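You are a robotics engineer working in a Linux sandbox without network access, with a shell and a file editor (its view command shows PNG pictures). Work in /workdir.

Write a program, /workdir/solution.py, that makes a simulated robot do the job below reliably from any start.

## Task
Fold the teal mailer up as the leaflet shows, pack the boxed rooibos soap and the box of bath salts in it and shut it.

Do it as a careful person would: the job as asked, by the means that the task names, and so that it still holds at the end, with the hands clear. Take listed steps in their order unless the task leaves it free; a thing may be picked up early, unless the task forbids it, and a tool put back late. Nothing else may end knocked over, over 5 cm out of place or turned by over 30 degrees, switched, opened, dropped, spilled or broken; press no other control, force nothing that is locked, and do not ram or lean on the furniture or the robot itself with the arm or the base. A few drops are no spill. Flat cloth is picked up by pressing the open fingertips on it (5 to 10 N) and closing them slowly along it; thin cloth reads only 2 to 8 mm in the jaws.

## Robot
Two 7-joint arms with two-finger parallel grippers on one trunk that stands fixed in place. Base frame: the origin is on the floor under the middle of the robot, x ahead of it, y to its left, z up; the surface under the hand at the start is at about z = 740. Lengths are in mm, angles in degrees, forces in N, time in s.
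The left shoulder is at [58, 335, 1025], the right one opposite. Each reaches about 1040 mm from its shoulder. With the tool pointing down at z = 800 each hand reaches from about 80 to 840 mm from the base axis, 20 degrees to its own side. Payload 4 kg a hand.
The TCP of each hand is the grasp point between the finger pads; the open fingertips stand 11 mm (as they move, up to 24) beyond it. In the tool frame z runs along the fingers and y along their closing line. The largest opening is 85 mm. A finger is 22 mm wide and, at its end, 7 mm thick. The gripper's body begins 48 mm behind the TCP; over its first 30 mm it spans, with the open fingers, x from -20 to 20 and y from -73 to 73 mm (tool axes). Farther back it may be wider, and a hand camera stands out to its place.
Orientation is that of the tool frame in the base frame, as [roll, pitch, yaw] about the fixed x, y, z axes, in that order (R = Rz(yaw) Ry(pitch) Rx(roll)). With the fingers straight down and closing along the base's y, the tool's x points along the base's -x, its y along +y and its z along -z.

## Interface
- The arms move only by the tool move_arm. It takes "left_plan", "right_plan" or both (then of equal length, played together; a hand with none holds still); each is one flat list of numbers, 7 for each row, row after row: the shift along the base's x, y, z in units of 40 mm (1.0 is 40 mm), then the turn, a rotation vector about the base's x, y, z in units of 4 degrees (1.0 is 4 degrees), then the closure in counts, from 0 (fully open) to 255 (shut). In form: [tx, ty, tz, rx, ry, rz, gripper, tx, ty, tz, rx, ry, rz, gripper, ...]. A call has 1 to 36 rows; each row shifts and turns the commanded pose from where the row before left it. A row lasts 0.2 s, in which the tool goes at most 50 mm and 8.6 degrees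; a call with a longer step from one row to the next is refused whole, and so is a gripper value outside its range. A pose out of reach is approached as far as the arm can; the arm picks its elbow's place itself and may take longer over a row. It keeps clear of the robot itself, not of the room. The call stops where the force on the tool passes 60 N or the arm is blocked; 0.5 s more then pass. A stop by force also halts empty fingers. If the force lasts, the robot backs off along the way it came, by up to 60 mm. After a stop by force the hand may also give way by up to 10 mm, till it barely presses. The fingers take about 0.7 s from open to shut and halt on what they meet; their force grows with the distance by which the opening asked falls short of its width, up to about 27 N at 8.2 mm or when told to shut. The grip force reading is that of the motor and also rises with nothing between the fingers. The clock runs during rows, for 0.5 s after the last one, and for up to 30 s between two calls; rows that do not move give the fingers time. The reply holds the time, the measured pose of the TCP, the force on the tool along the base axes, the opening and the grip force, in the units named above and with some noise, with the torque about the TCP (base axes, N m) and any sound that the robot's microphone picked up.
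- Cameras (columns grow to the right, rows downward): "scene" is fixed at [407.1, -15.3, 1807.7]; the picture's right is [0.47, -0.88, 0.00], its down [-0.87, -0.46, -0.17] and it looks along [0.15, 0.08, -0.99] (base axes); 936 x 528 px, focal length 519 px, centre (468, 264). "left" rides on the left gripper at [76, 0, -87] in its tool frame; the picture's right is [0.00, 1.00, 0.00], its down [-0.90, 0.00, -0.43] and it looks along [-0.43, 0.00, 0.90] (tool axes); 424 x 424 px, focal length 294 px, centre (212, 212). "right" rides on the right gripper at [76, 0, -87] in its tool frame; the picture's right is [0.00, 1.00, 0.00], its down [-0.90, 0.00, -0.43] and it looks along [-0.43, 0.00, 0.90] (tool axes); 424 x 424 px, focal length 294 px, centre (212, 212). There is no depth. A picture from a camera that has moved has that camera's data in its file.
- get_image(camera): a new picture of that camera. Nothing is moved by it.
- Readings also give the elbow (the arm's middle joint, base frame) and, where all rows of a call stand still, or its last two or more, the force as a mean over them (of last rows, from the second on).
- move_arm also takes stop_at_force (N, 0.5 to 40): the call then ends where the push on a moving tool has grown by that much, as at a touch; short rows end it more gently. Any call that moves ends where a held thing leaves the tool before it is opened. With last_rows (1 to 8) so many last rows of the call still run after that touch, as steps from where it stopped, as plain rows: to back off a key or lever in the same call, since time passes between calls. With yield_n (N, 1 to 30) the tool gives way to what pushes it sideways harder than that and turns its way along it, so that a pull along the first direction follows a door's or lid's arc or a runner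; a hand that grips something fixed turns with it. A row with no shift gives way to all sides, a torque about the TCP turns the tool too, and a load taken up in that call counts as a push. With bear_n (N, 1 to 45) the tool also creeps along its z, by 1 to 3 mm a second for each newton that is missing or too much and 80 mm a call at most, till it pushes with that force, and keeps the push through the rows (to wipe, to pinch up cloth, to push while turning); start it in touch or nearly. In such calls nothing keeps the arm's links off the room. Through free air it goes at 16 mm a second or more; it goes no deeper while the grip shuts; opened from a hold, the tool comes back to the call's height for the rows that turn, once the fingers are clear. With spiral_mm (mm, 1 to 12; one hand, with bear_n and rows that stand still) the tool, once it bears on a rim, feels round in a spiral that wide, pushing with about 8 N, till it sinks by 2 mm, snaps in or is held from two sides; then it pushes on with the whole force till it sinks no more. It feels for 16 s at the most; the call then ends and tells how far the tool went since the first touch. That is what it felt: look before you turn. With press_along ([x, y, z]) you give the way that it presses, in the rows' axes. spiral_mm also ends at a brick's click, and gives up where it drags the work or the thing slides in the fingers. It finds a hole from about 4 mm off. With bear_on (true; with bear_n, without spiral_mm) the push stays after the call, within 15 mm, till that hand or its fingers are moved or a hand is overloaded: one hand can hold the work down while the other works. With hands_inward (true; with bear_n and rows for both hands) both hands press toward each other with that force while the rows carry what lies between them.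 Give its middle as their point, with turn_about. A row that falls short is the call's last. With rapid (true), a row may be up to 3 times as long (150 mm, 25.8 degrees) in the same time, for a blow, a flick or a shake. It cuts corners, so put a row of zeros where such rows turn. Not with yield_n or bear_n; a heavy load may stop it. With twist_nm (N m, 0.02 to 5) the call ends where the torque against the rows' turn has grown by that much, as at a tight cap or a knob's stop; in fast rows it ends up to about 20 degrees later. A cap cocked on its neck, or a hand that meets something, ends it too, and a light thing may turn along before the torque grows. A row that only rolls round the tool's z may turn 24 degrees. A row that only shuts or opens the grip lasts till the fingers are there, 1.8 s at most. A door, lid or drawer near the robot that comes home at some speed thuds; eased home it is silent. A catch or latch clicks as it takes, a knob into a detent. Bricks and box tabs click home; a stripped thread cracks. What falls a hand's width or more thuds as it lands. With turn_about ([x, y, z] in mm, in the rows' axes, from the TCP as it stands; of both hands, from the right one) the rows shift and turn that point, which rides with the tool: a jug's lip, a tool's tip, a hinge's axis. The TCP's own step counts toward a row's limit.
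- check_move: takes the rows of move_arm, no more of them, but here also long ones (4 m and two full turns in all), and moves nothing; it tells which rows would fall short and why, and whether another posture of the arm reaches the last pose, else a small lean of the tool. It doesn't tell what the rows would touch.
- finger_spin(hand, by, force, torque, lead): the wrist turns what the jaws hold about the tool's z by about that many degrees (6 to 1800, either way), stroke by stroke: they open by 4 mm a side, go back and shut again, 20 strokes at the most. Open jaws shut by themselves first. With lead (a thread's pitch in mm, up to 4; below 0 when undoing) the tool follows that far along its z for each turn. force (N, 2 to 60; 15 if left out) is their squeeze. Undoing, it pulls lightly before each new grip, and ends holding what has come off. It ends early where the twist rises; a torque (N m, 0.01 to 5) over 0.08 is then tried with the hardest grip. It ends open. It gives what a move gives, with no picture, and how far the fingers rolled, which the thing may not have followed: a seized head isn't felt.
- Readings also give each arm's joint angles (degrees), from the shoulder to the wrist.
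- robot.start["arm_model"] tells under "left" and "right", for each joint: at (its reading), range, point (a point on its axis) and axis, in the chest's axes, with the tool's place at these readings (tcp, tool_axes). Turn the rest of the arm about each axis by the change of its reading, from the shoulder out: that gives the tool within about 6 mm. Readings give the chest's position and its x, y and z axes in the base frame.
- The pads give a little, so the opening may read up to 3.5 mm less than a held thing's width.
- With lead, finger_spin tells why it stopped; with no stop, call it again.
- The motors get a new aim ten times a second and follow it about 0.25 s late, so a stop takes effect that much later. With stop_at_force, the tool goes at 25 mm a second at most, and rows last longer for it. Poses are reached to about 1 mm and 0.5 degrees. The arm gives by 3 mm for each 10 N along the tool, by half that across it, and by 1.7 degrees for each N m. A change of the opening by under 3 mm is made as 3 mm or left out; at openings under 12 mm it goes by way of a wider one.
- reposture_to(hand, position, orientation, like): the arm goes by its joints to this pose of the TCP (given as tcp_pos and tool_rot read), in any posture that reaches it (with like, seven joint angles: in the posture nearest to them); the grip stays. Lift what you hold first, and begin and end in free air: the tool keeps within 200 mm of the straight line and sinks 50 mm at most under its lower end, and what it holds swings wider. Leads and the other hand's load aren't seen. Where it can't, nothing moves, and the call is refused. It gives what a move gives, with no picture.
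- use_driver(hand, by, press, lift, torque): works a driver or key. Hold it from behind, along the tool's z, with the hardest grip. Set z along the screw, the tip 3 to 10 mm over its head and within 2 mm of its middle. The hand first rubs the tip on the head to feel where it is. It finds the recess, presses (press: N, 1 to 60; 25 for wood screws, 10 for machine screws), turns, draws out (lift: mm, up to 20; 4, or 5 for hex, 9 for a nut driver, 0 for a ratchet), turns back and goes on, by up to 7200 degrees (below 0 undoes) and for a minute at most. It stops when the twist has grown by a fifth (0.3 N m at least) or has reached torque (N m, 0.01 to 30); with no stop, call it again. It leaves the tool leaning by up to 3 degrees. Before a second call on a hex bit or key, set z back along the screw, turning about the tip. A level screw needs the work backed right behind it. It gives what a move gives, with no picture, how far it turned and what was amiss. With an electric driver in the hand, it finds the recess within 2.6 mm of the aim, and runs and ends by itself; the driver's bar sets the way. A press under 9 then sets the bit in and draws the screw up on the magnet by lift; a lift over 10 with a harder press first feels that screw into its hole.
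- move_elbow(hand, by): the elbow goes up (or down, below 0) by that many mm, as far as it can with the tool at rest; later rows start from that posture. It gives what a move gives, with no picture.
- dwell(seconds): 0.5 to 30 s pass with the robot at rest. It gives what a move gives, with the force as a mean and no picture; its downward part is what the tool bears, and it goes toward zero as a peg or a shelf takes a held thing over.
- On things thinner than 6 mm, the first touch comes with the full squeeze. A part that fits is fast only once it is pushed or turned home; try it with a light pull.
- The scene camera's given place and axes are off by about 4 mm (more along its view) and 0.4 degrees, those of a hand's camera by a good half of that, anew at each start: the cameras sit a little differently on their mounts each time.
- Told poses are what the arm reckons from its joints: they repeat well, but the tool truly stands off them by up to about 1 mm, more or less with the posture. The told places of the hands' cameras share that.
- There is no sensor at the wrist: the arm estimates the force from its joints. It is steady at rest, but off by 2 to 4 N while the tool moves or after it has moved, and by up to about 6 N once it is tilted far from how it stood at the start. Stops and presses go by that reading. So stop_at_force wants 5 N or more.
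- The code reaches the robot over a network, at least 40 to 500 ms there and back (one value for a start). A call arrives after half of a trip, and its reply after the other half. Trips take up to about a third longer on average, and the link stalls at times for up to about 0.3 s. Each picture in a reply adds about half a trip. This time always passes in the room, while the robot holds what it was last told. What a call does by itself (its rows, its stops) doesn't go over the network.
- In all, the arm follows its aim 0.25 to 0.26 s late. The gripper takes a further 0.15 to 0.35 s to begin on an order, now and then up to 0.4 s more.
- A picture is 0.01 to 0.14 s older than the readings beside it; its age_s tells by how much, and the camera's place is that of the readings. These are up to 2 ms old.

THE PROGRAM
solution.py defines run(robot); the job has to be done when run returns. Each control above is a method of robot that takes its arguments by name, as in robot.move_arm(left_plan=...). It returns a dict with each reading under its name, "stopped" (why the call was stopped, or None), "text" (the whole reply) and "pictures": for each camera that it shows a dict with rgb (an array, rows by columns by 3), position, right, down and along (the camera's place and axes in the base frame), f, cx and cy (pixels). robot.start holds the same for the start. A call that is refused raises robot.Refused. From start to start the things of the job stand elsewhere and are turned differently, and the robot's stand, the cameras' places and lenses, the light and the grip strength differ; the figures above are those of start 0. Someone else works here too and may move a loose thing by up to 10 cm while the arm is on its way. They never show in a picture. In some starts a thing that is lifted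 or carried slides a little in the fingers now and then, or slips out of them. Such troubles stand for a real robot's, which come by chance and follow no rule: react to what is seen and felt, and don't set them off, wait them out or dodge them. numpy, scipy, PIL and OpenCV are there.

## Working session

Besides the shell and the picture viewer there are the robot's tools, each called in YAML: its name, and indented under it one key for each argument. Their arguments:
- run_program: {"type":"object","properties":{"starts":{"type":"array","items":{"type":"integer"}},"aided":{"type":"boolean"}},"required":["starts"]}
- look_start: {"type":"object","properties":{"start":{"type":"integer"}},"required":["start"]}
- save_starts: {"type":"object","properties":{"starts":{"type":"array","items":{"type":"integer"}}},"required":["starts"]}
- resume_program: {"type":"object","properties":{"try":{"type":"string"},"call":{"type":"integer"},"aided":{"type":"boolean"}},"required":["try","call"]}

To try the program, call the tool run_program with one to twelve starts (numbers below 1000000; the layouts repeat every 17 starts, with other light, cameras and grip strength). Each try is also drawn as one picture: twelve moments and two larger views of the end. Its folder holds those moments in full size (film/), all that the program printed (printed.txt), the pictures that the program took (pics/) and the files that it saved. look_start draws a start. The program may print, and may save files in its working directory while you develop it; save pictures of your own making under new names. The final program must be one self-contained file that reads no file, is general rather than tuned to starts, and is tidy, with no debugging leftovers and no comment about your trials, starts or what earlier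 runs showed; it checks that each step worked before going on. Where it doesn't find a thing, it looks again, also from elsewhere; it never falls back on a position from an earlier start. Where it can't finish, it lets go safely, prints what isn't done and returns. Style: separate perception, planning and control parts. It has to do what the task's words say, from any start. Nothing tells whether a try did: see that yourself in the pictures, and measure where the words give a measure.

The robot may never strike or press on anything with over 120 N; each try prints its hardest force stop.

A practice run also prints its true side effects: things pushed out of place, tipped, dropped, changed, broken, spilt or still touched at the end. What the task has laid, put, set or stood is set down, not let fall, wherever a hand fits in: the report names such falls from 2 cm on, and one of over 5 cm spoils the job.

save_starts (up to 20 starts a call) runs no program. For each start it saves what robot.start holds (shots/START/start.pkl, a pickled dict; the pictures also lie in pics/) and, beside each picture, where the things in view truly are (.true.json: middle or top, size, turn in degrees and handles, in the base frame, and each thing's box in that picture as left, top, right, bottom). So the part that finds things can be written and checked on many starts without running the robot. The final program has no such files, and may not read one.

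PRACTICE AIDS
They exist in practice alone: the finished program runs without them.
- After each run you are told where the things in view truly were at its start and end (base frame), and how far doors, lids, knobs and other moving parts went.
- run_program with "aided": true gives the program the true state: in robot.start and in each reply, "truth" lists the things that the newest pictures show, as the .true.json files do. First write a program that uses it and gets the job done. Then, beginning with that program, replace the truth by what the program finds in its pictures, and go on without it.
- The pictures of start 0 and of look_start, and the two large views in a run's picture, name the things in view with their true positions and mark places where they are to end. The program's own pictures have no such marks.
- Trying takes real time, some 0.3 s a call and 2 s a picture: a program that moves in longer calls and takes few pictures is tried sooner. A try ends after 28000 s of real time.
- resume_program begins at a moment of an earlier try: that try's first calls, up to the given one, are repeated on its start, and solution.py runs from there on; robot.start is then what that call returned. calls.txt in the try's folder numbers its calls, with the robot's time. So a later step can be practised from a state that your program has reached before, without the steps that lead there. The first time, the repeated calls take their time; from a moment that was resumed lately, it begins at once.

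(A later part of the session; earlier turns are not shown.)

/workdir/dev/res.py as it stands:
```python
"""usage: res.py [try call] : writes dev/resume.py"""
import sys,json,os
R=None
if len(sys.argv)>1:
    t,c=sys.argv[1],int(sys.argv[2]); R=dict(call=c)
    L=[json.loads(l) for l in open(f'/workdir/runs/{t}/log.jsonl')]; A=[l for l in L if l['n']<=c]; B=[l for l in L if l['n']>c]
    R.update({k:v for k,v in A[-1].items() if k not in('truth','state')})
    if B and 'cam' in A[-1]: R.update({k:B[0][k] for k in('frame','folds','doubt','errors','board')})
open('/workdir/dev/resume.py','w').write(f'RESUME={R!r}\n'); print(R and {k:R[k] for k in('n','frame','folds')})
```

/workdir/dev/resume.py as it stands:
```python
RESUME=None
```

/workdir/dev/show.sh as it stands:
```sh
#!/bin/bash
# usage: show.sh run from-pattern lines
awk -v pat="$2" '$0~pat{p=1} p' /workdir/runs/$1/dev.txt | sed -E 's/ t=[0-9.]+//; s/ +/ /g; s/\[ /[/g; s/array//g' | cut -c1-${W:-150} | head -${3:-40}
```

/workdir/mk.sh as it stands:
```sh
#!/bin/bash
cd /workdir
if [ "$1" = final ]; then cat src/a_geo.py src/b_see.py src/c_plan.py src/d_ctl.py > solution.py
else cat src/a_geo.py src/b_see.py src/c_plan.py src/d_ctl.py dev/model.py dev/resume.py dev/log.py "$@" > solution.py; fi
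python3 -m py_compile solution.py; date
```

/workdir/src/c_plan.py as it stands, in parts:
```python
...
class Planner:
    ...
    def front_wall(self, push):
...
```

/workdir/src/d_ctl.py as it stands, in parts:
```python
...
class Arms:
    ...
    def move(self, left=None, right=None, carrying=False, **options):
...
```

run_program:
  starts: [173,176,177,178,179,181]
  aided: true

```text
start 173: the program ran to its end; ended at 264 s after 81 calls; force stops 0; side effects: none; picture: runs/063_start173/film.png
truly, at the start (base frame, mm): teal mailer middle [437.0, 169.0, 741.0], turned -82.0 degrees; boxed rooibos soap middle [461.0, -201.0, 757.0], turned -135.0 degrees; teal mailer inside top [441.0, 170.0, 743.0], turned -82.0 degrees; box of bath salts middle [526.0, -266.0, 757.0], turned -135.0 degrees; teal mailer back wall middle [527.0, 182.0, 741.0], turned to -0.0 degrees (shut 90.0, open 0.0); teal mailer left back ear middle [508.0, 302.0, 741.0], turned to 0.0 degrees (shut 90.0, open 0.0); teal mailer left outer wall middle [418.0, 298.0, 741.0], turned to -0.0 degrees (shut 90.0, open 0.0); teal mailer lid middle [615.0, 196.0, 741.0], turned to -0.0 degrees (shut 90.0, open 0.0); teal mailer left lid wing middle [599.0, 305.0, 741.0], turned to 0.0 degrees (shut 90.0, open 0.0); teal mailer left wall top middle [413.0, 332.0, 741.0], turned to 0.0 degrees (shut 90.0, open 0.0); teal mailer front wall middle [348.0, 156.0, 741.0], turned to 0.0 degrees (shut 90.0, open 0.0); teal mailer left inner wall middle [408.0, 366.0, 741.0], turned to 0.0 degrees (shut 90.0, open 0.0); teal mailer right back ear middle [544.0, 62.0, 741.0], turned to 0.0 degrees (shut 90.0, open 0.0); teal mailer left front ear middle [331.0, 276.0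, 741.0], turned to -0.0 degrees (shut 90.0, open 0.0); teal mailer right outer wall middle [457.0, 40.0, 741.0], turned to -0.0 degrees (shut 90.0, open 0.0); teal mailer right lid wing middle [632.0, 86.0, 741.0], turned to 0.0 degrees (shut 90.0, open 0.0)
truly, at the end (base frame, mm): teal mailer middle [471.0, 273.0, 741.0], turned -90.0 degrees; boxed rooibos soap middle [461.0, -201.0, 757.0], turned -135.0 degrees; teal mailer inside top [475.0, 273.0, 743.0], turned -90.0 degrees; box of bath salts middle [526.0, -266.0, 757.0], turned -135.0 degrees; teal mailer right inner wall middle [470.0, 99.0, 791.0], turned to 55.3 degrees (shut 90.0, open 0.0); teal mailer right lid wing middle [584.0, 162.0, 850.0], turned to 0.0 degrees (shut 90.0, open 0.0); teal mailer right wall top middle [470.0, 111.0, 760.0], turned to 1.4 degrees (shut 90.0, open 0.0); teal mailer right back ear middle [519.0, 174.0, 780.0], turned to 82.4 degrees (shut 90.0, open 0.0); teal mailer right front ear middle [431.0, 175.0, 777.0], turned to 83.3 degrees (shut 90.0, open 0.0); teal mailer right outer wall middle [471.0, 144.0, 750.0], turned to 16.4 degrees (shut 90.0, open 0.0); teal mailer lid middle [584.0, 272.0, 849.0], turned to -4.4 degrees (shut 90.0, open 0.0); teal mailer tuck flap middle [625.0, 272.0, 924.0], turned to 0.7 degrees (shut 90.0, open 0.0); teal mailer front wall middle [406.0, 273.0, 772.0], turned to 77.8 degrees (shut 90.0, open 0.0); teal mailer left front ear middle [432.0, 371.0, 777.0], turned to 83.8 degrees (shut 90.0, open 0.0); teal mailer left back ear middle [520.0, 370.0, 780.0], turned to 84.7 degrees (shut 90.0, open 0.0); teal mailer back wall middle [543.0, 272.0, 770.0], turned to 65.5 degrees (shut 90.0, open 0.0)
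truly, parts that move: teal mailer back wall turns from 90 (shut) to 0 (open) degrees: -0 at the start, -0 to 135.8 on the way, 65.5 at the end; teal mailer left back ear turns from 90 (shut) to 0 (open) degrees: 0 at the start, -1.9 to 148.4 on the way, 84.7 at the end; teal mailer left outer wall turns from 90 (shut) to 0 (open) degrees: -0 at the start, -0 to 2.3 on the way, -0 at the end; teal mailer lid turns from 90 (shut) to 0 (open) degrees: -0 at the start, -31.1 to 95.3 on the way, -4.4 at the end; teal mailer left lid wing turns from 90 (shut) to 0 (open) degrees: 0 at the start, -0.5 to 1.5 on the way, -0.5 at the end; teal mailer left wall top turns from 90 (shut) to 0 (open) degrees: 0 at the start, 0 to 0 on the way, 0 at the end; teal mailer front wall turns from 90 (shut) to 0 (open) degrees: 0 at the start, 0 to 137 on the way, 77.8 at the end; teal mailer left inner wall turns from 90 (shut) to 0 (open) degrees: 0 at the start, 0 to 0 on the way, -0 at the end
Stopped: the right side does not click home. Not done: fold the right side, fold the left side, pack the soap, pack the bath salts, fold the wings and the tuck

start 176: the program ran to its end; ended at 241 s after 81 calls; force stops 0; side effects: none; picture: runs/063_start176/film.png
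truly, at the start (base frame, mm): teal mailer middle [470.0, 162.0, 741.0], turned -113.0 degrees; boxed rooibos soap middle [379.0, -235.0, 757.0], turned -96.0 degrees; teal mailer inside top [474.0, 160.0, 743.0], turned -113.0 degrees; box of bath salts middle [471.0, -246.0, 757.0], turned -96.0 degrees; teal mailer left outer wall middle [522.0, 281.0, 741.0], turned to -0.0 degrees (shut 90.0, open 0.0); teal mailer left wall top middle [536.0, 313.0, 741.0], turned to 0.0 degrees (shut 90.0, open 0.0); teal mailer left front ear middle [437.0, 308.0, 741.0], turned to -0.0 degrees (shut 90.0, open 0.0); teal mailer left back ear middle [600.0, 238.0, 741.0], turned to 0.0 degrees (shut 90.0, open 0.0); teal mailer front wall middle [387.0, 198.0, 741.0], turned to 0.0 degrees (shut 90.0, open 0.0); teal mailer back wall middle [554.0, 126.0, 741.0], turned to -0.0 degrees (shut 90.0, open 0.0); teal mailer left inner wall middle [549.0, 345.0, 741.0], turned to 0.0 degrees (shut 90.0, open 0.0); toiletries board middle [425.0, -240.0, 744.0], turned -96.0 degrees; teal mailer left lid wing middle [679.0, 192.0, 741.0], turned to 0.0 degrees (shut 90.0, open 0.0); teal mailer lid middle [635.0, 91.0, 741.0], turned to -0.0 degrees (shut 90.0, open 0.0); teal mailer right outer wall middle [419.0, 43.0, 741.0], turned to -0.0 degrees (shut 90.0, open 0.0); teal mailer right front ear middle [340.0, 86.0, 741.0], turned to -0.0 degrees (shut 90.0, open 0.0)
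truly, at the end (base frame, mm): teal mailer middle [474.0, 273.0, 741.0], turned -90.0 degrees; boxed rooibos soap middle [379.0, -235.0, 757.0], turned -96.0 degrees; teal mailer inside top [478.0, 273.0, 743.0], turned -90.0 degrees; box of bath salts middle [471.0, -246.0, 757.0], turned -96.0 degrees; teal mailer right inner wall middle [474.0, 99.0, 793.0], turned to 53.0 degrees (shut 90.0, open 0.0); teal mailer right lid wing middle [589.0, 162.0, 849.0], turned to 0.1 degrees (shut 90.0, open 0.0); teal mailer right wall top middle [474.0, 111.0, 762.0], turned to 1.4 degrees (shut 90.0, open 0.0); teal mailer right back ear middle [522.0, 174.0, 780.0], turned to 82.0 degrees (shut 90.0, open 0.0); teal mailer right front ear middle [433.0, 175.0, 777.0], turned to 84.0 degrees (shut 90.0, open 0.0); teal mailer right outer wall middle [474.0, 144.0, 751.0], turned to 18.3 degrees (shut 90.0, open 0.0); teal mailer lid middle [589.0, 273.0, 848.0], turned to -5.0 degrees (shut 90.0, open 0.0); teal mailer tuck flap middle [631.0, 273.0, 922.0], turned to 0.9 degrees (shut 90.0, open 0.0); teal mailer left lid wing middle [589.0, 383.0, 849.0], turned to -0.6 degrees (shut 90.0, open 0.0); teal mailer front wall middle [408.0, 273.0, 772.0], turned to 76.7 degrees (shut 90.0, open 0.0); teal mailer left front ear middle [433.0, 371.0, 777.0], turned to 82.8 degrees (shut 90.0, open 0.0); teal mailer left back ear middle [522.0, 371.0, 780.0], turned to 83.7 degrees (shut 90.0, open 0.0)
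truly, parts that move: teal mailer left outer wall turns from 90 (shut) to 0 (open) degrees: -0 at the start, -0 to 2.9 on the way, 0 at the end; teal mailer left wall top turns from 90 (shut) to 0 (open) degrees: 0 at the start, 0 to 0 on the way, -0 at the end; teal mailer left front ear turns from 90 (shut) to 0 (open) degrees: -0 at the start, -1.8 to 146.2 on the way, 82.8 at the end; teal mailer left back ear turns from 90 (shut) to 0 (open) degrees: 0 at the start, -1.4 to 148.1 on the way, 83.7 at the end; teal mailer front wall turns from 90 (shut) to 0 (open) degrees: 0 at the start, 0 to 135.7 on the way, 76.7 at the end; teal mailer back wall turns from 90 (shut) to 0 (open) degrees: -0 at the start, -0 to 135.3 on the way, 64.7 at the end; teal mailer left inner wall turns from 90 (shut) to 0 (open) degrees: 0 at the start, 0 to 0 on the way, -0 at the end; teal mailer left lid wing turns from 90 (shut) to 0 (open) degrees: 0 at the start, -0.6 to 1.3 on the way, -0.6 at the end
Stopped: the right side does not click home. Not done: fold the right side, fold the left side, pack the soap, pack the bath salts, fold the wings and the tuck

start 177: the program ran to its end; ended at 50 s after 19 calls; force stops 1, the hardest at 60 N; side effects: none; picture: runs/063_start177/film.png
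truly, at the start (base frame, mm): teal mailer middle [527.0, 126.0, 741.0], turned -60.0 degrees; boxed rooibos soap middle [575.0, -298.0, 757.0], turned 67.0 degrees; teal mailer inside top [531.0, 128.0, 743.0], turned -60.0 degrees; box of bath salts middle [490.0, -263.0, 757.0], turned 67.0 degrees; teal mailer left outer wall middle [462.0, 238.0, 741.0], turned to -0.0 degrees (shut 90.0, open 0.0); teal mailer left back ear middle [543.0, 275.0, 741.0], turned to 0.0 degrees (shut 90.0, open 0.0); teal mailer left wall top middle [444.0, 268.0, 741.0], turned to 0.0 degrees (shut 90.0, open 0.0); teal mailer left inner wall middle [427.0, 298.0, 741.0], turned to 0.0 degrees (shut 90.0, open 0.0); teal mailer left front ear middle [389.0, 186.0, 741.0], turned to -0.0 degrees (shut 90.0, open 0.0); teal mailer back wall middle [606.0, 171.0, 741.0], turned to -0.0 degrees (shut 90.0, open 0.0); teal mailer front wall middle [449.0, 80.0, 741.0], turned to 0.0 degrees (shut 90.0, open 0.0); teal mailer left lid wing middle [627.0, 312.0, 741.0], turned to 0.0 degrees (shut 90.0, open 0.0); toiletries board middle [532.0, -280.0, 744.0], turned 67.0 degrees; teal mailer lid middle [682.0, 216.0, 741.0], turned to -0.0 degrees (shut 90.0, open 0.0); teal mailer right outer wall middle [593.0, 13.0, 741.0], turned to -0.0 degrees (shut 90.0, open 0.0); teal mailer right back ear middle [665.0, 66.0, 741.0], turned to 0.0 degrees (shut 90.0, open 0.0)
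truly, at the end (base frame, mm): teal mailer middle [475.0, 190.0, 741.0], turned -87.0 degrees; boxed rooibos soap middle [575.0, -298.0, 757.0], turned 67.0 degrees; teal mailer inside top [479.0, 191.0, 743.0], turned -87.0 degrees; box of bath salts middle [490.0, -263.0, 757.0], turned 67.0 degrees; teal mailer front wall middle [385.0, 186.0, 742.0], turned to 1.1 degrees (shut 90.0, open 0.0); teal mailer back wall middle [566.0, 195.0, 742.0], turned to 0.2 degrees (shut 90.0, open 0.0); teal mailer right front ear middle [392.0, 65.0, 742.0], turned to 0.7 degrees (shut 90.0, open 0.0); teal mailer right outer wall middle [481.0, 61.0, 742.0], turned to 0.1 degrees (shut 90.0, open 0.0); teal mailer left outer wall middle [469.0, 320.0, 742.0], turned to 0.3 degrees (shut 90.0, open 0.0); teal mailer right back ear middle [570.0, 73.0, 742.0], turned to 0.7 degrees (shut 90.0, open 0.0); teal mailer left back ear middle [559.0, 316.0, 742.0], turned to 0.4 degrees (shut 90.0, open 0.0); teal mailer left front ear middle [381.0, 308.0, 742.0], turned to 0.5 degrees (shut 90.0, open 0.0); teal mailer lid middle [655.0, 199.0, 742.0], turned to -0.2 degrees (shut 90.0, open 0.0); teal mailer right wall top middle [483.0, 26.0, 742.0], turned to -0.1 degrees (shut 90.0, open 0.0); teal mailer left wall top middle [468.0, 355.0, 742.0], turned to -0.1 degrees (shut 90.0, open 0.0); teal mailer right lid wing middle [660.0, 88.0, 742.0], turned to 0.1 degrees (shut 90.0, open 0.0)
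truly, parts that move: teal mailer left outer wall turns from 90 (shut) to 0 (open) degrees: -0 at the start, -0 to 0.7 on the way, 0.3 at the end; teal mailer left back ear turns from 90 (shut) to 0 (open) degrees: 0 at the start, 0 to 0.4 on the way, 0.4 at the end; teal mailer left wall top turns from 90 (shut) to 0 (open) degrees: 0 at the start, -0.1 to 0 on the way, -0.1 at the end; teal mailer left inner wall turns from 90 (shut) to 0 (open) degrees: 0 at the start, 0 to 0 on the way, 0 at the end; teal mailer left front ear turns from 90 (shut) to 0 (open) degrees: -0 at the start, -0 to 0.5 on the way, 0.5 at the end; teal mailer back wall turns from 90 (shut) to 0 (open) degrees: -0 at the start, -0 to 0.3 on the way, 0.2 at the end; teal mailer front wall turns from 90 (shut) to 0 (open) degrees: 0 at the start, 0 to 1.1 on the way, 1.1 at the end; teal mailer left lid wing turns from 90 (shut) to 0 (open) degrees: 0 at the start, 0 to 0 on the way, 0 at the end
Stopped: stopped in row 5 (left hand): the force on the tool passed its limit at 60 N (the readings are from after the stop); the commanded pose is now the meas

start 178: the program ran to its end; ended at 487 s after 186 calls; force stops 0; side effects: none; picture: runs/063_start178/film.png
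truly, at the start (base frame, mm): teal mailer middle [611.0, 171.0, 741.0], turned -33.0 degrees; boxed rooibos soap middle [644.0, -369.0, 757.0], turned 48.0 degrees; teal mailer inside top [614.0, 175.0, 743.0], turned -33.0 degrees; box of bath salts middle [576.0, -307.0, 757.0], turned 48.0 degrees; teal mailer left outer wall middle [502.0, 242.0, 741.0], turned to -0.0 degrees (shut 90.0, open 0.0); teal mailer left front ear middle [461.0, 162.0, 741.0], turned to -0.0 degrees (shut 90.0, open 0.0); teal mailer left wall top middle [473.0, 261.0, 741.0], turned to 0.0 degrees (shut 90.0, open 0.0); teal mailer left inner wall middle [444.0, 279.0, 741.0], turned to 0.0 degrees (shut 90.0, open 0.0); teal mailer front wall middle [563.0, 95.0, 741.0], turned to 0.0 degrees (shut 90.0, open 0.0); teal mailer left back ear middle [558.0, 312.0, 741.0], turned to 0.0 degrees (shut 90.0, open 0.0); teal mailer back wall middle [660.0, 248.0, 741.0], turned to -0.0 degrees (shut 90.0, open 0.0); toiletries board middle [610.0, -338.0, 744.0], turned 48.0 degrees; teal mailer left lid wing middle [616.0, 383.0, 741.0], turned to 0.0 degrees (shut 90.0, open 0.0); teal mailer right front ear middle [665.0, 31.0, 741.0], turned to -0.0 degrees (shut 90.0, open 0.0); teal mailer right outer wall middle [721.0, 101.0, 741.0], turned to -0.0 degrees (shut 90.0, open 0.0); teal mailer lid middle [708.0, 322.0, 741.0], turned to -0.0 degrees (shut 90.0, open 0.0)
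truly, at the end (base frame, mm): teal mailer right wall top middle [537.0, 32.0, 805.0], turned to 86.3 degrees (shut 90.0, open 0.0); teal mailer left wall top middle [537.0, 223.0, 805.0], turned to 90.0 degrees (shut 90.0, open 0.0); teal mailer right outer wall middle [537.0, 29.0, 773.0], turned to 89.6 degrees (shut 90.0, open 0.0); teal mailer right lid wing middle [536.0, 41.0, 781.0], turned to 90.1 degrees (shut 90.0, open 0.0); teal mailer left outer wall middle [537.0, 226.0, 773.0], turned to 89.6 degrees (shut 90.0, open 0.0); teal mailer left inner wall middle [537.0, 219.0, 774.0], turned to 89.3 degrees (shut 90.0, open 0.0); teal mailer back wall middle [595.0, 127.0, 773.0], turned to 91.1 degrees (shut 90.0, open 0.0); teal mailer lid middle [537.0, 127.0, 804.0], turned to 88.9 degrees (shut 90.0, open 0.0); teal mailer front wall middle [477.0, 127.0, 773.0], turned to 89.2 degrees (shut 90.0, open 0.0); toiletries board middle [610.0, -338.0, 744.0], turned 48.0 degrees; mailer leaflet middle [1035.0, 103.0, 873.0], turned -79.0 degrees
truly, parts that move: teal mailer left outer wall turns from 90 (shut) to 0 (open) degrees: -0 at the start, -0.1 to 90.5 on the way, 89.6 at the end; teal mailer left front ear turns from 90 (shut) to 0 (open) degrees: -0 at the start, -2.7 to 150.3 on the way, 89.5 at the end; teal mailer left wall top turns from 90 (shut) to 0 (open) degrees: 0 at the start, -1.5 to 90.8 on the way, 90 at the end; teal mailer left inner wall turns from 90 (shut) to 0 (open) degrees: 0 at the start, 0 to 124.2 on the way, 89.3 at the end; teal mailer front wall turns from 90 (shut) to 0 (open) degrees: 0 at the start, 0 to 136.3 on the way, 89.2 at the end; teal mailer left back ear turns from 90 (shut) to 0 (open) degrees: 0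 at the start, -2.3 to 150.5 on the way, 89.5 at the end; teal mailer back wall turns from 90 (shut) to 0 (open) degrees: -0 at the start, -0 to 136.1 on the way, 91.1 at the end; teal mailer left lid wing turns from 90 (shut) to 0 (open) degrees: 0 at the start, -0.8 to 159.5 on the way, 91.1 at the end
The mailer is folded, packed and shut.

start 179: the program ran to its end; ended at 472 s after 180 calls; force stops 0; side effects: none; picture: runs/063_start179/film.png
truly, at the start (base frame, mm): teal mailer middle [478.0, 96.0, 741.0], turned -107.0 degrees; boxed rooibos soap middle [383.0, -211.0, 757.0], turned -129.0 degrees; teal mailer inside top [482.0, 95.0, 743.0], turned -107.0 degrees; box of bath salts middle [455.0, -269.0, 757.0], turned -129.0 degrees; toiletries board middle [419.0, -240.0, 744.0], turned -129.0 degrees; teal mailer front wall middle [391.0, 122.0, 741.0], turned to 0.0 degrees (shut 90.0, open 0.0); teal mailer right inner wall middle [420.0, -95.0, 741.0], turned to 0.0 degrees (shut 90.0, open 0.0); teal mailer back wall middle [565.0, 70.0, 741.0], turned to -0.0 degrees (shut 90.0, open 0.0); teal mailer left front ear middle [427.0, 238.0, 741.0], turned to -0.0 degrees (shut 90.0, open 0.0); teal mailer left outer wall middle [515.0, 220.0, 741.0], turned to -0.0 degrees (shut 90.0, open 0.0); teal mailer right front ear middle [357.0, 6.0, 741.0], turned to -0.0 degrees (shut 90.0, open 0.0); teal mailer right outer wall middle [440.0, -29.0, 741.0], turned to -0.0 degrees (shut 90.0, open 0.0); teal mailer right wall top middle [430.0, -62.0, 741.0], turned to 0.0 degrees (shut 90.0, open 0.0); teal mailer left wall top middle [525.0, 254.0, 741.0], turned to 0.0 degrees (shut 90.0, open 0.0); teal mailer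 left back ear middle [598.0, 186.0, 741.0], turned to 0.0 degrees (shut 90.0, open 0.0); teal mailer right back ear middle [528.0, -46.0, 741.0], turned to 0.0 degrees (shut 90.0, open 0.0)
truly, at the end (base frame, mm): teal mailer middle [557.0, 133.0, 741.0], turned -90.0 degrees; teal mailer right wall top middle [557.0, 38.0, 805.0], turned to 84.4 degrees (shut 90.0, open 0.0); teal mailer left wall top middle [557.0, 228.0, 804.0], turned to 90.7 degrees (shut 90.0, open 0.0); teal mailer right outer wall middle [557.0, 34.0, 773.0], turned to 89.6 degrees (shut 90.0, open 0.0); teal mailer right lid wing middle [556.0, 46.0, 781.0], turned to 89.6 degrees (shut 90.0, open 0.0); teal mailer left outer wall middle [557.0, 232.0, 773.0], turned to 89.6 degrees (shut 90.0, open 0.0); teal mailer left inner wall middle [557.0, 224.0, 773.0], turned to 88.6 degrees (shut 90.0, open 0.0); teal mailer back wall middle [615.0, 133.0, 773.0], turned to 91.2 degrees (shut 90.0, open 0.0); teal mailer lid middle [557.0, 133.0, 804.0], turned to 89.2 degrees (shut 90.0, open 0.0); mailer leaflet middle [904.0, 37.0, 873.0], turned -90.0 degrees; teal mailer tuck flap middle [500.0, 133.0, 775.0], turned to 90.4 degrees (shut 90.0, open 0.0); teal mailer front wall middle [497.0, 133.0, 773.0], turned to 89.1 degrees (shut 90.0, open 0.0); toiletries board middle [419.0, -240.0, 744.0], turned -129.0 degrees; small orange t-shirt middle [862.0, 496.0, 773.0], its own corners (two of the hem, then the upper outer ends) [[797.0, 490.0, 741.0], [845.0, 494.0, 741.0], [895.0, 396.0, 741.0], [808.0, 569.0, 741.0]], the middle of its top edge [942.0, 483.0, 742.0], 19% lying open
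truly, parts that move: teal mailer front wall turns from 90 (shut) to 0 (open) degrees: 0 at the start, 0 to 136.6 on the way, 89.1 at the end; teal mailer right inner wall turns from 90 (shut) to 0 (open) degrees: 0 at the start, 0 to 123.7 on the way, 94.9 at the end; teal mailer back wall turns from 90 (shut) to 0 (open) degrees: -0 at the start, -0 to 134.5 on the way, 91.2 at the end; teal mailer left front ear turns from 90 (shut) to 0 (open) degrees: -0 at the start, -3.3 to 146.2 on the way, 89.5 at the end; teal mailer left outer wall turns from 90 (shut) to 0 (open) degrees: -0 at the start, -0.1 to 90.5 on the way, 89.6 at the end; teal mailer right front ear turns from 90 (shut) to 0 (open) degrees: -0 at the start, -3.3 to 144.8 on the way, 89.5 at the end; teal mailer right outer wall turns from 90 (shut) to 0 (open) degrees: -0 at the start, -0.1 to 90.5 on the way, 89.6 at the end; teal mailer right wall top turns from 90 (shut) to 0 (open) degrees: 0 at the start, -1.6 to 87.3 on the way, 84.4 at the end
The mailer is folded, packed and shut.

start 181: the program ran to its end; ended at 43 s after 19 calls; force stops 1, the hardest at 60 N; side effects: none; picture: runs/063_start181/film.png
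truly, at the start (base frame, mm): teal mailer middle [554.0, 217.0, 741.0], turned -129.0 degrees; boxed rooibos soap middle [490.0, -116.0, 757.0], turned -168.0 degrees; teal mailer inside top [557.0, 214.0, 743.0], turned -129.0 degrees; box of bath salts middle [508.0, -206.0, 757.0], turned -168.0 degrees; teal mailer front wall middle [483.0, 273.0, 741.0], turned to 0.0 degrees (shut 90.0, open 0.0); toiletries board middle [499.0, -161.0, 744.0], turned -168.0 degrees; teal mailer right front ear middle [408.0, 178.0, 741.0], turned to -0.0 degrees (shut 90.0, open 0.0); teal mailer right outer wall middle [473.0, 115.0, 741.0], turned to -0.0 degrees (shut 90.0, open 0.0); teal mailer right wall top middle [451.0, 88.0, 741.0], turned to 0.0 degrees (shut 90.0, open 0.0); teal mailer back wall middle [625.0, 160.0, 741.0], turned to -0.0 degrees (shut 90.0, open 0.0); teal mailer left front ear middle [560.0, 367.0, 741.0], turned to -0.0 degrees (shut 90.0, open 0.0); teal mailer left outer wall middle [635.0, 318.0, 741.0], turned to -0.0 degrees (shut 90.0, open 0.0); teal mailer right back ear middle [548.0, 66.0, 741.0], turned to 0.0 degrees (shut 90.0, open 0.0); teal mailer right inner wall middle [429.0, 61.0, 741.0], turned to 0.0 degrees (shut 90.0, open 0.0); teal mailer left wall top middle [657.0, 345.0, 741.0], turned to 0.0 degrees (shut 90.0, open 0.0); teal mailer left back ear middle [699.0, 256.0, 741.0], turned to 0.0 degrees (shut 90.0, open 0.0)
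truly, at the end (base frame, mm): teal mailer middle [476.0, 203.0, 741.0], turned -89.0 degrees; boxed rooibos soap middle [490.0, -116.0, 757.0], turned -168.0 degrees; teal mailer inside top [480.0, 203.0, 743.0], turned -89.0 degrees; box of bath salts middle [508.0, -206.0, 757.0], turned -168.0 degrees; teal mailer front wall middle [386.0, 201.0, 742.0], turned to 0.1 degrees (shut 90.0, open 0.0); teal mailer back wall middle [566.0, 205.0, 742.0], turned to 0.0 degrees (shut 90.0, open 0.0); teal mailer right front ear middle [389.0, 80.0, 742.0], turned to -0.0 degrees (shut 90.0, open 0.0); teal mailer right outer wall middle [478.0, 73.0, 742.0], turned to 0.2 degrees (shut 90.0, open 0.0); teal mailer right back ear middle [567.0, 84.0, 742.0], turned to 0.5 degrees (shut 90.0, open 0.0); teal mailer left outer wall middle [473.0, 333.0, 742.0], turned to 0.2 degrees (shut 90.0, open 0.0); teal mailer left back ear middle [562.0, 326.0, 742.0], turned to 0.2 degrees (shut 90.0, open 0.0); teal mailer left front ear middle [384.0, 323.0, 742.0], turned to 0.2 degrees (shut 90.0, open 0.0); teal mailer lid middle [655.0, 207.0, 742.0], turned to -0.0 degrees (shut 90.0, open 0.0); teal mailer right wall top middle [479.0, 38.0, 742.0], turned to -0.0 degrees (shut 90.0, open 0.0); teal mailer left wall top middle [472.0, 368.0, 742.0], turned to 0.0 degrees (shut 90.0, open 0.0); teal mailer right lid wing middle [658.0, 97.0, 742.0], turned to 0.0 degrees (shut 90.0, open 0.0)
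truly, parts that move: teal mailer front wall turns from 90 (shut) to 0 (open) degrees: 0 at the start, 0 to 0.1 on the way, 0.1 at the end; teal mailer right front ear turns from 90 (shut) to 0 (open) degrees: -0 at the start, -0 to -0 on the way, -0 at the end; teal mailer right outer wall turns from 90 (shut) to 0 (open) degrees: -0 at the start, -0 to 0.4 on the way, 0.2 at the end; teal mailer right wall top turns from 90 (shut) to 0 (open) degrees: 0 at the start, 0 to 0 on the way, -0 at the end; teal mailer back wall turns from 90 (shut) to 0 (open) degrees: -0 at the start, -0 to 0.1 on the way, 0 at the end; teal mailer left front ear turns from 90 (shut) to 0 (open) degrees: -0 at the start, -0 to 0.2 on the way, 0.2 at the end; teal mailer left outer wall turns from 90 (shut) to 0 (open) degrees: -0 at the start, -0 to 0.5 on the way, 0.2 at the end; teal mailer right back ear turns from 90 (shut) to 0 (open) degrees: 0 at the start, 0 to 0.5 on the way, 0.5 at the end
Stopped: stopped in row 7 (left hand): the force on the tool passed its limit at 60 N (the readings are from after the stop); the commanded pose is now the meas
```

```bash
cd /workdir; for r in 177 181; do echo == $r; W=175 dev/show.sh 063_start$r "step drag" 22 | grep -v "search"; done
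```

```text
== 177
step drag #4
 #5 l [-168.2 75. -0.1] e [0.3 0. 1.4] F [-0.3 0.5 4.9] w 0.0 [-1 42 -5 106 6 33 52]
 #5 r [168. -75.1 -0.1] e [-0.5 -0.2 1.4] F [-0.9 -1.5 4.7] w 0.0 [9 59 -40 80 41 56 62]
 #6 l [-190.8 116.4 0.1] e [-1.8 2.9 1.8] F [-1.7 3. 2.5] w 0.0 [-12 45 -14 101 16 36 78]
 #6 r [20.6 -161. -0.2] e [2.3 -2.1 0.4] F [4.2 -3.1 3.9] w 0.0 [28 50 -31 96 34 44 15]
 #7 l [-168.5 75.1 110.7] e [0. 0.1 0.7] F [0.1 -0.1 0. ] w 0.0 [-14 35 -16 94 12 53 84]
 #7 r [168. -74.7 109.9] e [-0.4 0.3 -0.1] F [-0.8 -1.4 -1.7] w 0.0 [24 39 -37 93 27 57 20]
 see #10 []
 fit_mailer ['s', 'l', 'r'] was [-3.4 -1.8] -0.1 now [-2.1 0.5] 0.1 share 1.00 moved [1.3 2.3] 0.2 0.2s
 fit_mailer ['s', 'l', 'r'] was [0.6 -0.8] -0.1 now [-0.5 -0.1] 0.0 share 1.00 moved [-1.2 0.7] 0.2 0.2s
step front_wall #10
 #11 l [-60.9 25.6 95. ] e [-0.8 0.5 0.4] F [0.6 0.9 -0.3] w 0.0 [28 44 58 108 -62 75 -32]
 #11 r [60. -145. 70.2] e [-0.1 -0. 0.2] F [-0.5 -0.3 -0.7] w 0.0 [32 55 -55 84 47 66 84]
 #12 l [-61. 25.5 95.3] e [-0.9 0.5 0.7] F [1.6 0.8 0.4] w 0.0 [-3 33 8 106 -38 52 -53]
 TXT 12 ['left hand out of reach, approached as far as the arm can: row 1']
 #13 l [14. 25.2 7.3] e [0.2 4.1 17.5] F [-1.8 -1.4 35. ] w 0.0 [2 43 1 111 -49 35 -48]
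 #13 r [29.1 -136.3 -0.3] e [-0.9 -2.8 2.7] F [0.2 -6.1 5.8] w 0.0 [37 63 -50 80 51 61 84]
 #14 l [14. 25.2 7.2] e [-0.9 13.7 22.8] F [-0.4 8.4 40.9] w 0.0 [1 43 0 112 -51 33 -46]
 #14 r [29.3 -132.1 -0.2] e [-2.8 -19.3 1.3] F [-1.3 -24.8 5.2] w 0.0 [36 64 -51 78 50 63 88]
 #15 r [29.9 -131.7 0.2] e [-3.4 -26.6 -35.9] F [0.1 -0.6 -0.2] w 0.0 [35 64 -51 77 50 63 88]
 TXT 15 ['stopped in row 5 (left hand): the force on the tool passed its limit at 60 N (the readings are from after the stop); the commanded pose is now the measured one']
== 181
step drag #4
 #5 l [-168.6 -75.3 -0.5] e [-0.1 -0.3 1. ] F [0.9 -0.2 2.3] w 0.0 [-17 52 -18 85 19 47 121]
 #5 r [168.7 75.4 -0.2] e [0.2 0.4 1.3] F [-0.2 0.5 4.6] w 0.0 [43 53 6 77 -6 50 17]
 #6 l [-24.3 -203.7 -0.2] e [-1.8 -1.4 0.8] F [-2.7 -3. 1.5] w 0.0 [-9 35 -4 125 9 20 87]
 #6 r [144.3 100.7 -0.2] e [1. 4.5 1.3] F [3.4 4.7 2.4] w 0.0 [37 57 -3 68 3 55 50]
 #7 l [-168.7 -75.9 108.9] e [-0.1 -1. -1.1] F [0.3 0.2 -1.3] w 0.0 [-15 19 -10 121 6 40 91]
 #7 r [168.7 75.4 110.3] e [0.2 0.4 0.3] F [-1.8 0. -0.1] w 0.0 [35 49 -4 62 3 68 52]
 see #10 []
 fit_mailer ['s', 'l', 'r'] was [1.1 -2.1] -0.0 now [-0.5 -2.4] 0.1 share 0.99 moved [-1.6 -0.4] 0.1 0.3s
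 fit_mailer ['s', 'l', 'r'] was [-0.6 -1.1] -0.0 now [-0.6 -1.8] 0.0 share 0.99 moved [0. -0.7] 0.0 0.2s
step front_wall #10
 #11 l [-60. 24.7 93.9] e [0. -0.2 -0.7] F [0.1 -0.5 -0.4] w 0.0 [30 51 67 106 -66 84 -28]
 #11 r [60.1 -144.8 70.8] e [0.1 0.2 0.8] F [-0.3 0.8 -0.6] w 0.0 [46 47 -26 82 22 57 103]
 #12 l [-60.2 24.7 94.4] e [-0.2 -0.3 -0.3] F [-0.7 -1.3 -0.1] w 0.0 [7 36 26 106 -47 59 -44]
 TXT 12 ['left hand out of reach, approached as far as the arm can: row 1']
 #13 l [14.1 24.2 6.6] e [0.2 3.1 17.1] F [-2.3 -3.8 35.9] w 0.0 [11 44 17 110 -60 45 -38]
 #13 r [29.6 -134.3 -2. ] e [-0.4 -0.8 1. ] F [-0.5 -1.6 0.8] w 0.0 [49 56 -22 77 24 52 103]
 #14 l [14.3 23.8 6.4] e [-0.1 12.2 22.5] F [-0.6 8.9 40.3] w 0.0 [11 44 16 112 -62 43 -35]
 #14 r [29.9 -133.5 -1.5] e [-1.8 -21. -0.9] F [-0.7 -25.7 2.2] w 0.0 [48 57 -24 75 23 54 105]
 #15 r [31.4 -127.7 2.8] e [-1.8 -22.7 -33.7] F [-1. -0.2 0.5] w 0.0 [48 57 -24 74 23 55 105]
 TXT 15 ['stopped in row 7 (left hand): the force on the tool passed its limit at 60 N (the readings are from after the stop); the commanded pose is now the measured one']
```

```bash
cd /workdir && for r in 173 176; do echo == $r; W=150 dev/show.sh 063_start$r "step pinch_side" 22 | grep -v "search"; done
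```

```text
== 173
step pinch_side #54
 #55 r [190.7 -27.4 32.5] e [-3.1 0.6 0.4] F [-2.3 3.9 1.1] w 2.7 [-5 50 -32 116 -62 16 46]
step raise_side #55
 #56 r [163.2 -27. 40.8] e [-2.4 -0.4 0.8] F [-2.4 -1.7 1.4] w 3.2 [66 52 35 80 -22 62 -28]
 #57 r [93.8 -27.6 110.3] e [-1.3 0.2 -0.5] F [-0.2 1.3 -12. ] w 2.7 [68 57 36 55 -19 85 -39]
 #58 r [153. -27.7 136.5] e [-2. 0.3 0.9] F [-0.2 1.6 2.7] w 49.6 [62 37 33 88 -27 60 -20]
 see #60 bw=69 fw=72 lbe=85 lfe=84 rbe=83 rfe=84 riw=38 row=43 []
 fold_seen right outer None 0.0s
 fit_mailer ['s', 'r'] was [-0.8 0.4] -0.3 now [-0.6 -1.3] 0.1 share 0.98 moved [0.2 -1.7] 0.4 0.3s
step clamp_ears #60
 #61 l [-99.7 -0.6 69.3] e [-0.8 -0.6 -0. ] F [-0. -1.2 1.5] w 69.2 [33 35 41 113 -34 44 -63]
 #62 l [-100. -0.9 50.8] e [-1.1 0.9 5.7] F [1.4 -0.4 13.9] w 16.8 [32 36 40 114 -35 42 -62]
step roll_side #62
 #63 r [105.6 8.1 72.5] e [-1.4 1.3 1.7] F [4.8 0.7 4.1] w 80.8 [5 60 -43 128 -1 -48 5]
 #64 r [77.2 17.3 61.4] e [-0. -0.3 -0.4] F [0.9 1.1 2. ] w 50.8 [26 50 -32 122 -28 -43 6]
 TXT 64 ['stopped in row 4 (right hand): the held thing left the tool; the commanded pose is now the measured one']
 #65 r [80.1 17.9 60.8] e [1.2 -0.4 -0.2] F [-0.3 0.2 2.3] w 50.3 [36 46 -23 119 -38 -38 6]
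 #66 r [96. 24.6 28.1] e [1.1 -0.3 0.2] F [-1.7 1.5 2.4] w 5.3 [60 50 -4 101 -100 -38 48]
 #67 l [-100.1 -2.1 70. ] e [-0.4 0.4 0.2] F [0.2 0.2 -1. ] w 16.3 [34 34 42 113 -32 44 -64]
step press_side #67
 #68 r [95.4 21.7 14.4] e [-3.8 3.7 28. ] F [4.8 -0.7 48.2] w 5.6 [60 51 -4 101 -98 -35 45]
step ease_side #68
== 176
step pinch_side #54
 #55 r [190.4 -26.4 33.6] e [-3.4 1.6 1.5] F [-4.2 1.6 2.9] w 3.2 [-13 56 -45 115 -20 10 8]
step raise_side #55
 #56 r [162.8 -26.4 42.9] e [-2.1 0.7 2.4] F [2.5 -0.5 0.9] w 3.2 [52 49 10 79 0 60 -44]
 #57 r [93.5 -27. 111.6] e [-1.7 0.8 0.8] F [3.3 -0.2 -11.9] w 3.2 [58 54 11 54 0 84 -50]
 #58 r [152.5 -27. 138.1] e [-2.6 0.9 2.4] F [-0.9 -0.1 -1. ] w 50.0 [44 35 4 87 -8 56 -36]
 see #60 bw=67 fw=71 lbe=84 lfe=84 rbe=83 rfe=85 riw=37 row=43 []
 fold_seen right outer None 0.0s
 fit_mailer ['s', 'r'] was [-0.4 -1.2] -0.8 now [0.4 0.9] 0.1 share 0.93 moved [0.7 2.2] 0.9 0.3s
step clamp_ears #60
 #61 l [-100.1 0.8 68.7] e [-1.1 0.8 -0.6] F [-0.8 0.6 -0.5] w 69.2 [34 36 41 112 -33 44 -64]
 #62 l [-100.1 0.5 48. ] e [-1.1 2.3 2.9] F [0.1 -0.7 7.1] w 17.2 [32 37 39 114 -35 41 -62]
step roll_side #62
 #63 r [105.9 9.5 74.8] e [-1.2 2.9 3.9] F [2.6 -1.9 4.9] w 81.2 [18 52 -22 128 14 -49 -21]
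 #64 r [76.2 19. 63. ] e [-2.8 1. 1.7] F [-2.2 -1.1 1.6] w 52.0 [52 43 0 119 -22 -29 -18]
 TXT 64 ['stopped in row 4 (right hand): the held thing left the tool; the commanded pose is now the measured one']
 #65 r [79.1 18. 61.1] e [0.1 -0.2 0. ] F [-1.7 -0.4 1.9] w 51.2 [51 43 0 120 -22 -30 -18]
 #66 r [95.2 23.6 27.8] e [0.2 -1.3 -0.1] F [-2.1 -2.6 1.6] w 6.8 [93 60 51 102 -27 14 -43]
 #67 l [-100.2 -1.4 69.5] e [-0.2 -0.2 0. ] F [-1.2 0.8 -1.2] w 16.4 [34 34 41 113 -32 45 -65]
step press_side #67
 #68 r [97.7 21. 13.7] e [-5.5 3.2 25.9] F [0.2 -3.5 46.9] w 7.2 [91 59 47 104 -28 10 -42]
step ease_side #68
```

```bash
cd /workdir && for r in 177 181; do W=260 dev/show.sh 063_start$r "TXT 15" 12; cat runs/063_start$r/calls.txt | tail -7 | cut -c1-250; ls runs/063_start$r/film; done; for r in 173 176 178 179; do W=175 dev/show.sh 063_start$r "step front_wall" 11 | tail -6; echo; done
```

```text
 TXT 15 ['stopped in row 5 (left hand): the force on the tool passed its limit at 60 N (the readings are from after the stop); the commanded pose is now the measured one']
 #16 l [14.2 25.3 8.3] e [1.6 1.4 -0.6] F [1.2 1. 4.7] w 15.5 [1 43 -1 112 -51 33 -46]
 #17 r [30. -132.4 0.3] e [-0.1 -0.9 -0.7] F [-0.2 -0.5 -0.5] w 16.1 [36 64 -51 78 50 63 88]
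 #18 l [15.2 27.1 137. ] e [1. 1.8 -1.3] F [-0.4 0.4 0. ] w 16.1 [7 28 7 107 -39 50 -64]
 #19 r [30.7 -133.4 129.3] e [0.7 -0.8 -1. ] F [-1.6 -0.5 -2.3] w 16.1 [35 54 -56 71 42 76 93]
Stopped: stopped in row 5 (left hand): the force on the tool passed its limit at 60 N (the readings are from after the stop); the commanded pose is now the measured one. Not done: fold the front wall, fold the back wall, fold the ears, fold the right side, fol
13 26.9 s move_arm
14 29.9 s move_arm
15 31.5 s move_arm
16 33.5 s move_arm
17 36.0 s move_arm
18 42.8 s move_arm
19 49.5 s move_arm
00_0s.png
01_5s.png
02_13s.png
03_13s.png
04_16s.png
05_22s.png
06_27s.png
07_33s.png
08_43s.png
09_43s.png
10_50s.png
11_50s.png
 TXT 15 ['stopped in row 7 (left hand): the force on the tool passed its limit at 60 N (the readings are from after the stop); the commanded pose is now the measured one']
 #16 l [14.5 24.9 8. ] e [0.9 -0. 0.1] F [0.6 0.2 1.9] w 16.0 [10 44 16 112 -62 43 -35]
 #17 r [30.5 -130.1 2.2] e [-0.2 -1. -1. ] F [-2.6 0. -1. ] w 16.0 [48 57 -24 74 23 55 105]
 #18 l [15.2 24.8 137.6] e [0.7 -0.1 -0.4] F [0.7 0.2 -1.7] w 16.0 [16 29 24 107 -46 56 -55]
 #19 r [30.1 -131.1 131.5] e [-0.4 -1. -0.7] F [-1.1 -1.6 -1.6] w 16.0 [47 48 -28 68 20 71 107]
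Stopped: stopped in row 7 (left hand): the force on the tool passed its limit at 60 N (the readings are from after the stop); the commanded pose is now the measured one. Not done: fold the front wall, fold the back wall, fold the ears, fold the right side, fol
13 22.4 s move_arm
14 25.2 s move_arm
15 27.1 s move_arm
16 28.6 s move_arm
17 30.2 s move_arm
18 36.8 s move_arm
19 43.3 s move_arm
00_0s.png
01_5s.png
02_5s.png
03_12s.png
04_13s.png
05_20s.png
06_20s.png
07_27s.png
08_37s.png
09_43s.png
10_43s.png
11_43s.png
 #13 l [13.7 24.4 7.3] e [-0.1 3.3 17.6] F [-1.9 -2.3 34.5] w 0.0 [12 44 16 112 -61 43 -39]
 #13 r [28.4 -134.8 -0.4] e [-1.7 -1.3 2.6] F [-1.2 -0.8 5.9] w 0.0 [42 58 -38 80 39 55 92]
 #14 l [13.9 24.6 7.4] e [-0.4 12.8 23.3] F [0.5 8.5 39.3] w 0.0 [12 43 15 113 -64 40 -36]
 #14 r [28.7 -133.9 0.2] e [-3.2 -20.9 1.3] F [1.5 -24.3 9.7] w 0.0 [40 59 -39 78 38 57 95]
 #15 r [29.5 -118.4 40.1] e [-3.6 -13.4 3.7] F [1.3 -16.9 8.6] w 0.0 [39 56 -40 76 36 61 97]
 #16 l [13.7 25.5 7.2] e [1. 4.4 17.6] F [1. -0.5 32.3] w 0.0 [12 44 16 112 -62 42 -38]

 #13 l [13.4 25.5 6.3] e [-0.4 4.5 16.7] F [-3.6 -0.4 32.8] w 0.0 [10 44 13 111 -59 42 -40]
 #13 r [29.1 -134.1 -0.4] e [-0.9 -0.5 2.6] F [2.5 -3. 3.6] w 0.0 [39 60 -42 80 44 57 89]
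 #14 l [13.5 25.6 6.7] e [-0.9 14. 22.7] F [-4.4 11.2 38.3] w 0.0 [10 43 12 112 -61 39 -38]
 #14 r [29. -133. 0.1] e [-3. -20.2 1.3] F [3.9 -25.5 7.7] w 0.0 [38 61 -44 78 43 59 92]
 #15 r [31. -117. 39.] e [-2.2 -12.2 2.7] F [4.1 -17.8 7.8] w 0.0 [37 58 -45 76 41 63 94]
 #16 l [13.5 26. 6.6] e [0.7 5.8 16.8] F [-1.8 1.3 32.3] w 0.0 [10 44 13 111 -59 41 -40]

 #13 l [13.1 24.2 6.5] e [-0.5 3.5 17.7] F [-4.1 -4.2 35.6] w 0.0 [12 46 17 105 -58 46 -43]
 #13 r [30.5 -135. -3.7] e [0.4 -1.5 -0.7] F [0.8 -0.6 -0.9] w 0.0 [32 68 -57 76 58 67 86]
 #14 l [13.1 24.1 6.3] e [-1.2 13.2 23.7] F [-3. 7.9 41. ] w 0.0 [12 46 16 106 -60 44 -41]
 #14 r [30.7 -133.1 -2.4] e [-1.8 -20.5 -1.1] F [3.5 -24.8 2.2] w 0.0 [32 69 -58 74 56 68 89]
 #15 r [31.1 -117.2 39.2] e [-2.3 -12.7 3.1] F [3.4 -15.7 6.4] w 0.0 [31 66 -60 71 55 72 91]
 #16 l [13.1 24.5 6.3] e [0.3 4.9 17.6] F [-2.5 -2.4 33.8] w 0.0 [12 46 17 105 -58 46 -43]

 #13 l [13.7 24.8 6.8] e [-0.1 3.8 17.1] F [-1.1 -2.1 33.8] w 0.0 [13 44 17 112 -61 44 -38]
 #13 r [30.7 -133.5 -1.1] e [0.7 -0. 1.9] F [1.1 -1. 1.8] w 0.0 [41 58 -39 81 41 55 90]
 #14 l [13.6 24.5 7.1] e [-0.7 12.8 23. ] F [1.2 10.9 41.1] w 0.0 [12 43 16 113 -64 42 -35]
 #14 r [31.5 -131. -0.8] e [-0.5 -18.2 0.3] F [3.4 -22.2 4.3] w 0.0 [40 60 -40 79 40 57 93]
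 #15 r [31.4 -118. 40.2] e [-1.7 -13.2 3.8] F [2.5 -16.8 7.7] w 0.0 [38 56 -41 76 38 62 96]
 #16 l [13.7 23. 6.9] e [0.9 4.6 17.3] F [0.6 0.6 32.6] w 0.0 [13 44 17 112 -62 43 -37]
```

```bash
cd /workdir && ls runs/063_start173/film runs/063_start176/film | tr '\n' ' '; sed -n '60,72p' runs/063_start173/calls.txt | tr '\n' ';'; sed -n '60,72p' runs/063_start176/calls.txt | tr '\n' ';'; echo; for r in 178 179; do W=150 dev/show.sh 063_start$r "step clamp_ears" 11;  done; W=150 dev/show.sh 063_start173 "#68 r" 6; for r in 173 176 177 178 179 181; do python3 -c "
import json
L=[json.loads(l) for l in open('runs/063_start$r/log.jsonl')]
print($r,[round(x,1) for x in L[12]['frame']],L[12]['edge'])"; done
```

```text
runs/063_start173/film: 00_0s.png 01_13s.png 02_41s.png 03_49s.png 04_69s.png 05_89s.png 06_110s.png 07_126s.png 08_153s.png 09_174s.png 10_229s.png 11_264s.png  runs/063_start176/film: 00_0s.png 01_12s.png 02_38s.png 03_46s.png 04_70s.png 05_91s.png 06_101s.png 07_124s.png 08_147s.png 09_170s.png 10_208s.png 11_241s.png 60 174.4 s get_image;61 178.2 s move_arm;62 186.4 s move_arm;63 192.2 s move_arm;64 193.8 s move_arm;65 196.2 s move_arm;66 200.4 s move_arm;67 201.8 s move_arm;68 205.0 s move_arm;69 210.8 s move_arm;70 213.9 s move_arm;71 219.7 s move_arm;72 222.7 s move_arm;60 158.1 s get_image;61 161.5 s move_arm;62 169.6 s move_arm;63 173.7 s move_arm;64 175.2 s move_arm;65 177.3 s move_arm;66 181.8 s move_arm;67 183.0 s move_arm;68 186.0 s move_arm;69 191.4 s move_arm;70 194.1 s move_arm;71 199.5 s move_arm;72 202.3 s move_arm;
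step clamp_ears #60
 #61 l [-98.9 0.4 68.1] e [0.1 0.4 -1.2] F [-0.4 -0. 1.6] w 69.3 [31 38 39 106 -32 47 -65]
 #62 l [-98.9 -0.5 47.8] e [0. 1.5 3.1] F [0.5 1.3 10.1] w 15.7 [30 40 38 107 -33 45 -64]
step roll_side #62
 #63 r [106.3 5.9 71.1] e [-0.4 -0.8 0.3] F [1.4 0.1 0. ] w 80.3 [-10 80 -69 123 159 48 -133]
 #64 r [77.1 17.6 61.5] e [-1.5 -1. 1. ] F [3.4 -0.1 0.9] w 46.1 [9 69 -66 114 131 63 -133]
 #65 r [94.6 23.8 33.9] e [-0.5 -1.3 5.9] F [2.9 -2.5 10. ] w 11.3 [28 68 -59 95 106 79 -125]
 #66 l [-99. -2.8 68.3] e [0. -0.6 -1.4] F [-0. 0.8 0.5] w 14.8 [31 37 39 106 -31 48 -66]
step press_side #66
 #67 r [95.1 25.1 17.3] e [-5.5 5.7 32. ] F [4.2 0.4 48.3] w 9.6 [28 70 -58 96 108 79 -128]
 TXT 67 ['heard: click, click']
step clamp_ears #60
 #61 l [-100.7 -0.4 68.7] e [-1.7 -0.5 -0.5] F [-0.3 -0.7 1.1] w 68.8 [33 36 41 113 -33 44 -63]
 #62 l [-100.4 -0.4 47.8] e [-1.4 1.4 2.7] F [-0.8 -0.5 7.2] w 17.5 [32 37 39 114 -35 41 -62]
step roll_side #62
 #63 r [106.9 6.4 71.5] e [-0. -0.4 0.7] F [2.4 0.6 2.4] w 80.6 [7 59 -39 129 3 -49 0]
 #64 r [78.7 18.2 61.6] e [0.2 -0.5 1.1] F [0.3 -0.9 3.4] w 45.6 [38 45 -19 119 -36 -36 3]
 #65 r [92.9 25.1 33.9] e [-2. -0. 5.9] F [1.2 -1. 9.2] w 9.9 [66 49 5 101 -105 -33 51]
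 #66 l [-100. -2.2 69.2] e [-1. -0.2 -0.8] F [-0.2 -0.3 -1.6] w 15.2 [34 34 41 113 -32 45 -64]
step press_side #66
 #67 r [93.1 25.3 18.9] e [-5.9 6.1 31.5] F [4.1 0.4 48.6] w 9.5 [67 51 6 101 -102 -32 45]
step ease_side #67
173 [464.7, 189.4, -89.5] 304.0
176 [465.5, 189.4, -89.9] 292.0
177 [465.7, 191.2, -89.8] 300.0
178 [498.9, 190.5, -89.8] 400.0
179 [463.8, 189.3, -89.8] 292.0
181 [472.3, 203.7, -90.0] 348.0
```

```bash
cd /workdir && cat > dev/x4.py <<'E'
TAIL=1
import itertools
def custom(job, stages):
    def t():
        A=job.arms
        order=list(itertools.islice(job.plan.front_wall(25),4,5))[0][1]
        rows=A.rows('right',order['right'])
        for r in rows[:11]:
            A.move(right=[r],left=[A.aim['left']])
    return [('t',t)]
E
python3 dev/res.py 063_start177 14; ./mk.sh dev/x4.py
```

```text
{'n': 14, 'frame': [465.7344726662162, 191.150246206905, -89.829923919206], 'folds': {}}
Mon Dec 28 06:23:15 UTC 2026
```

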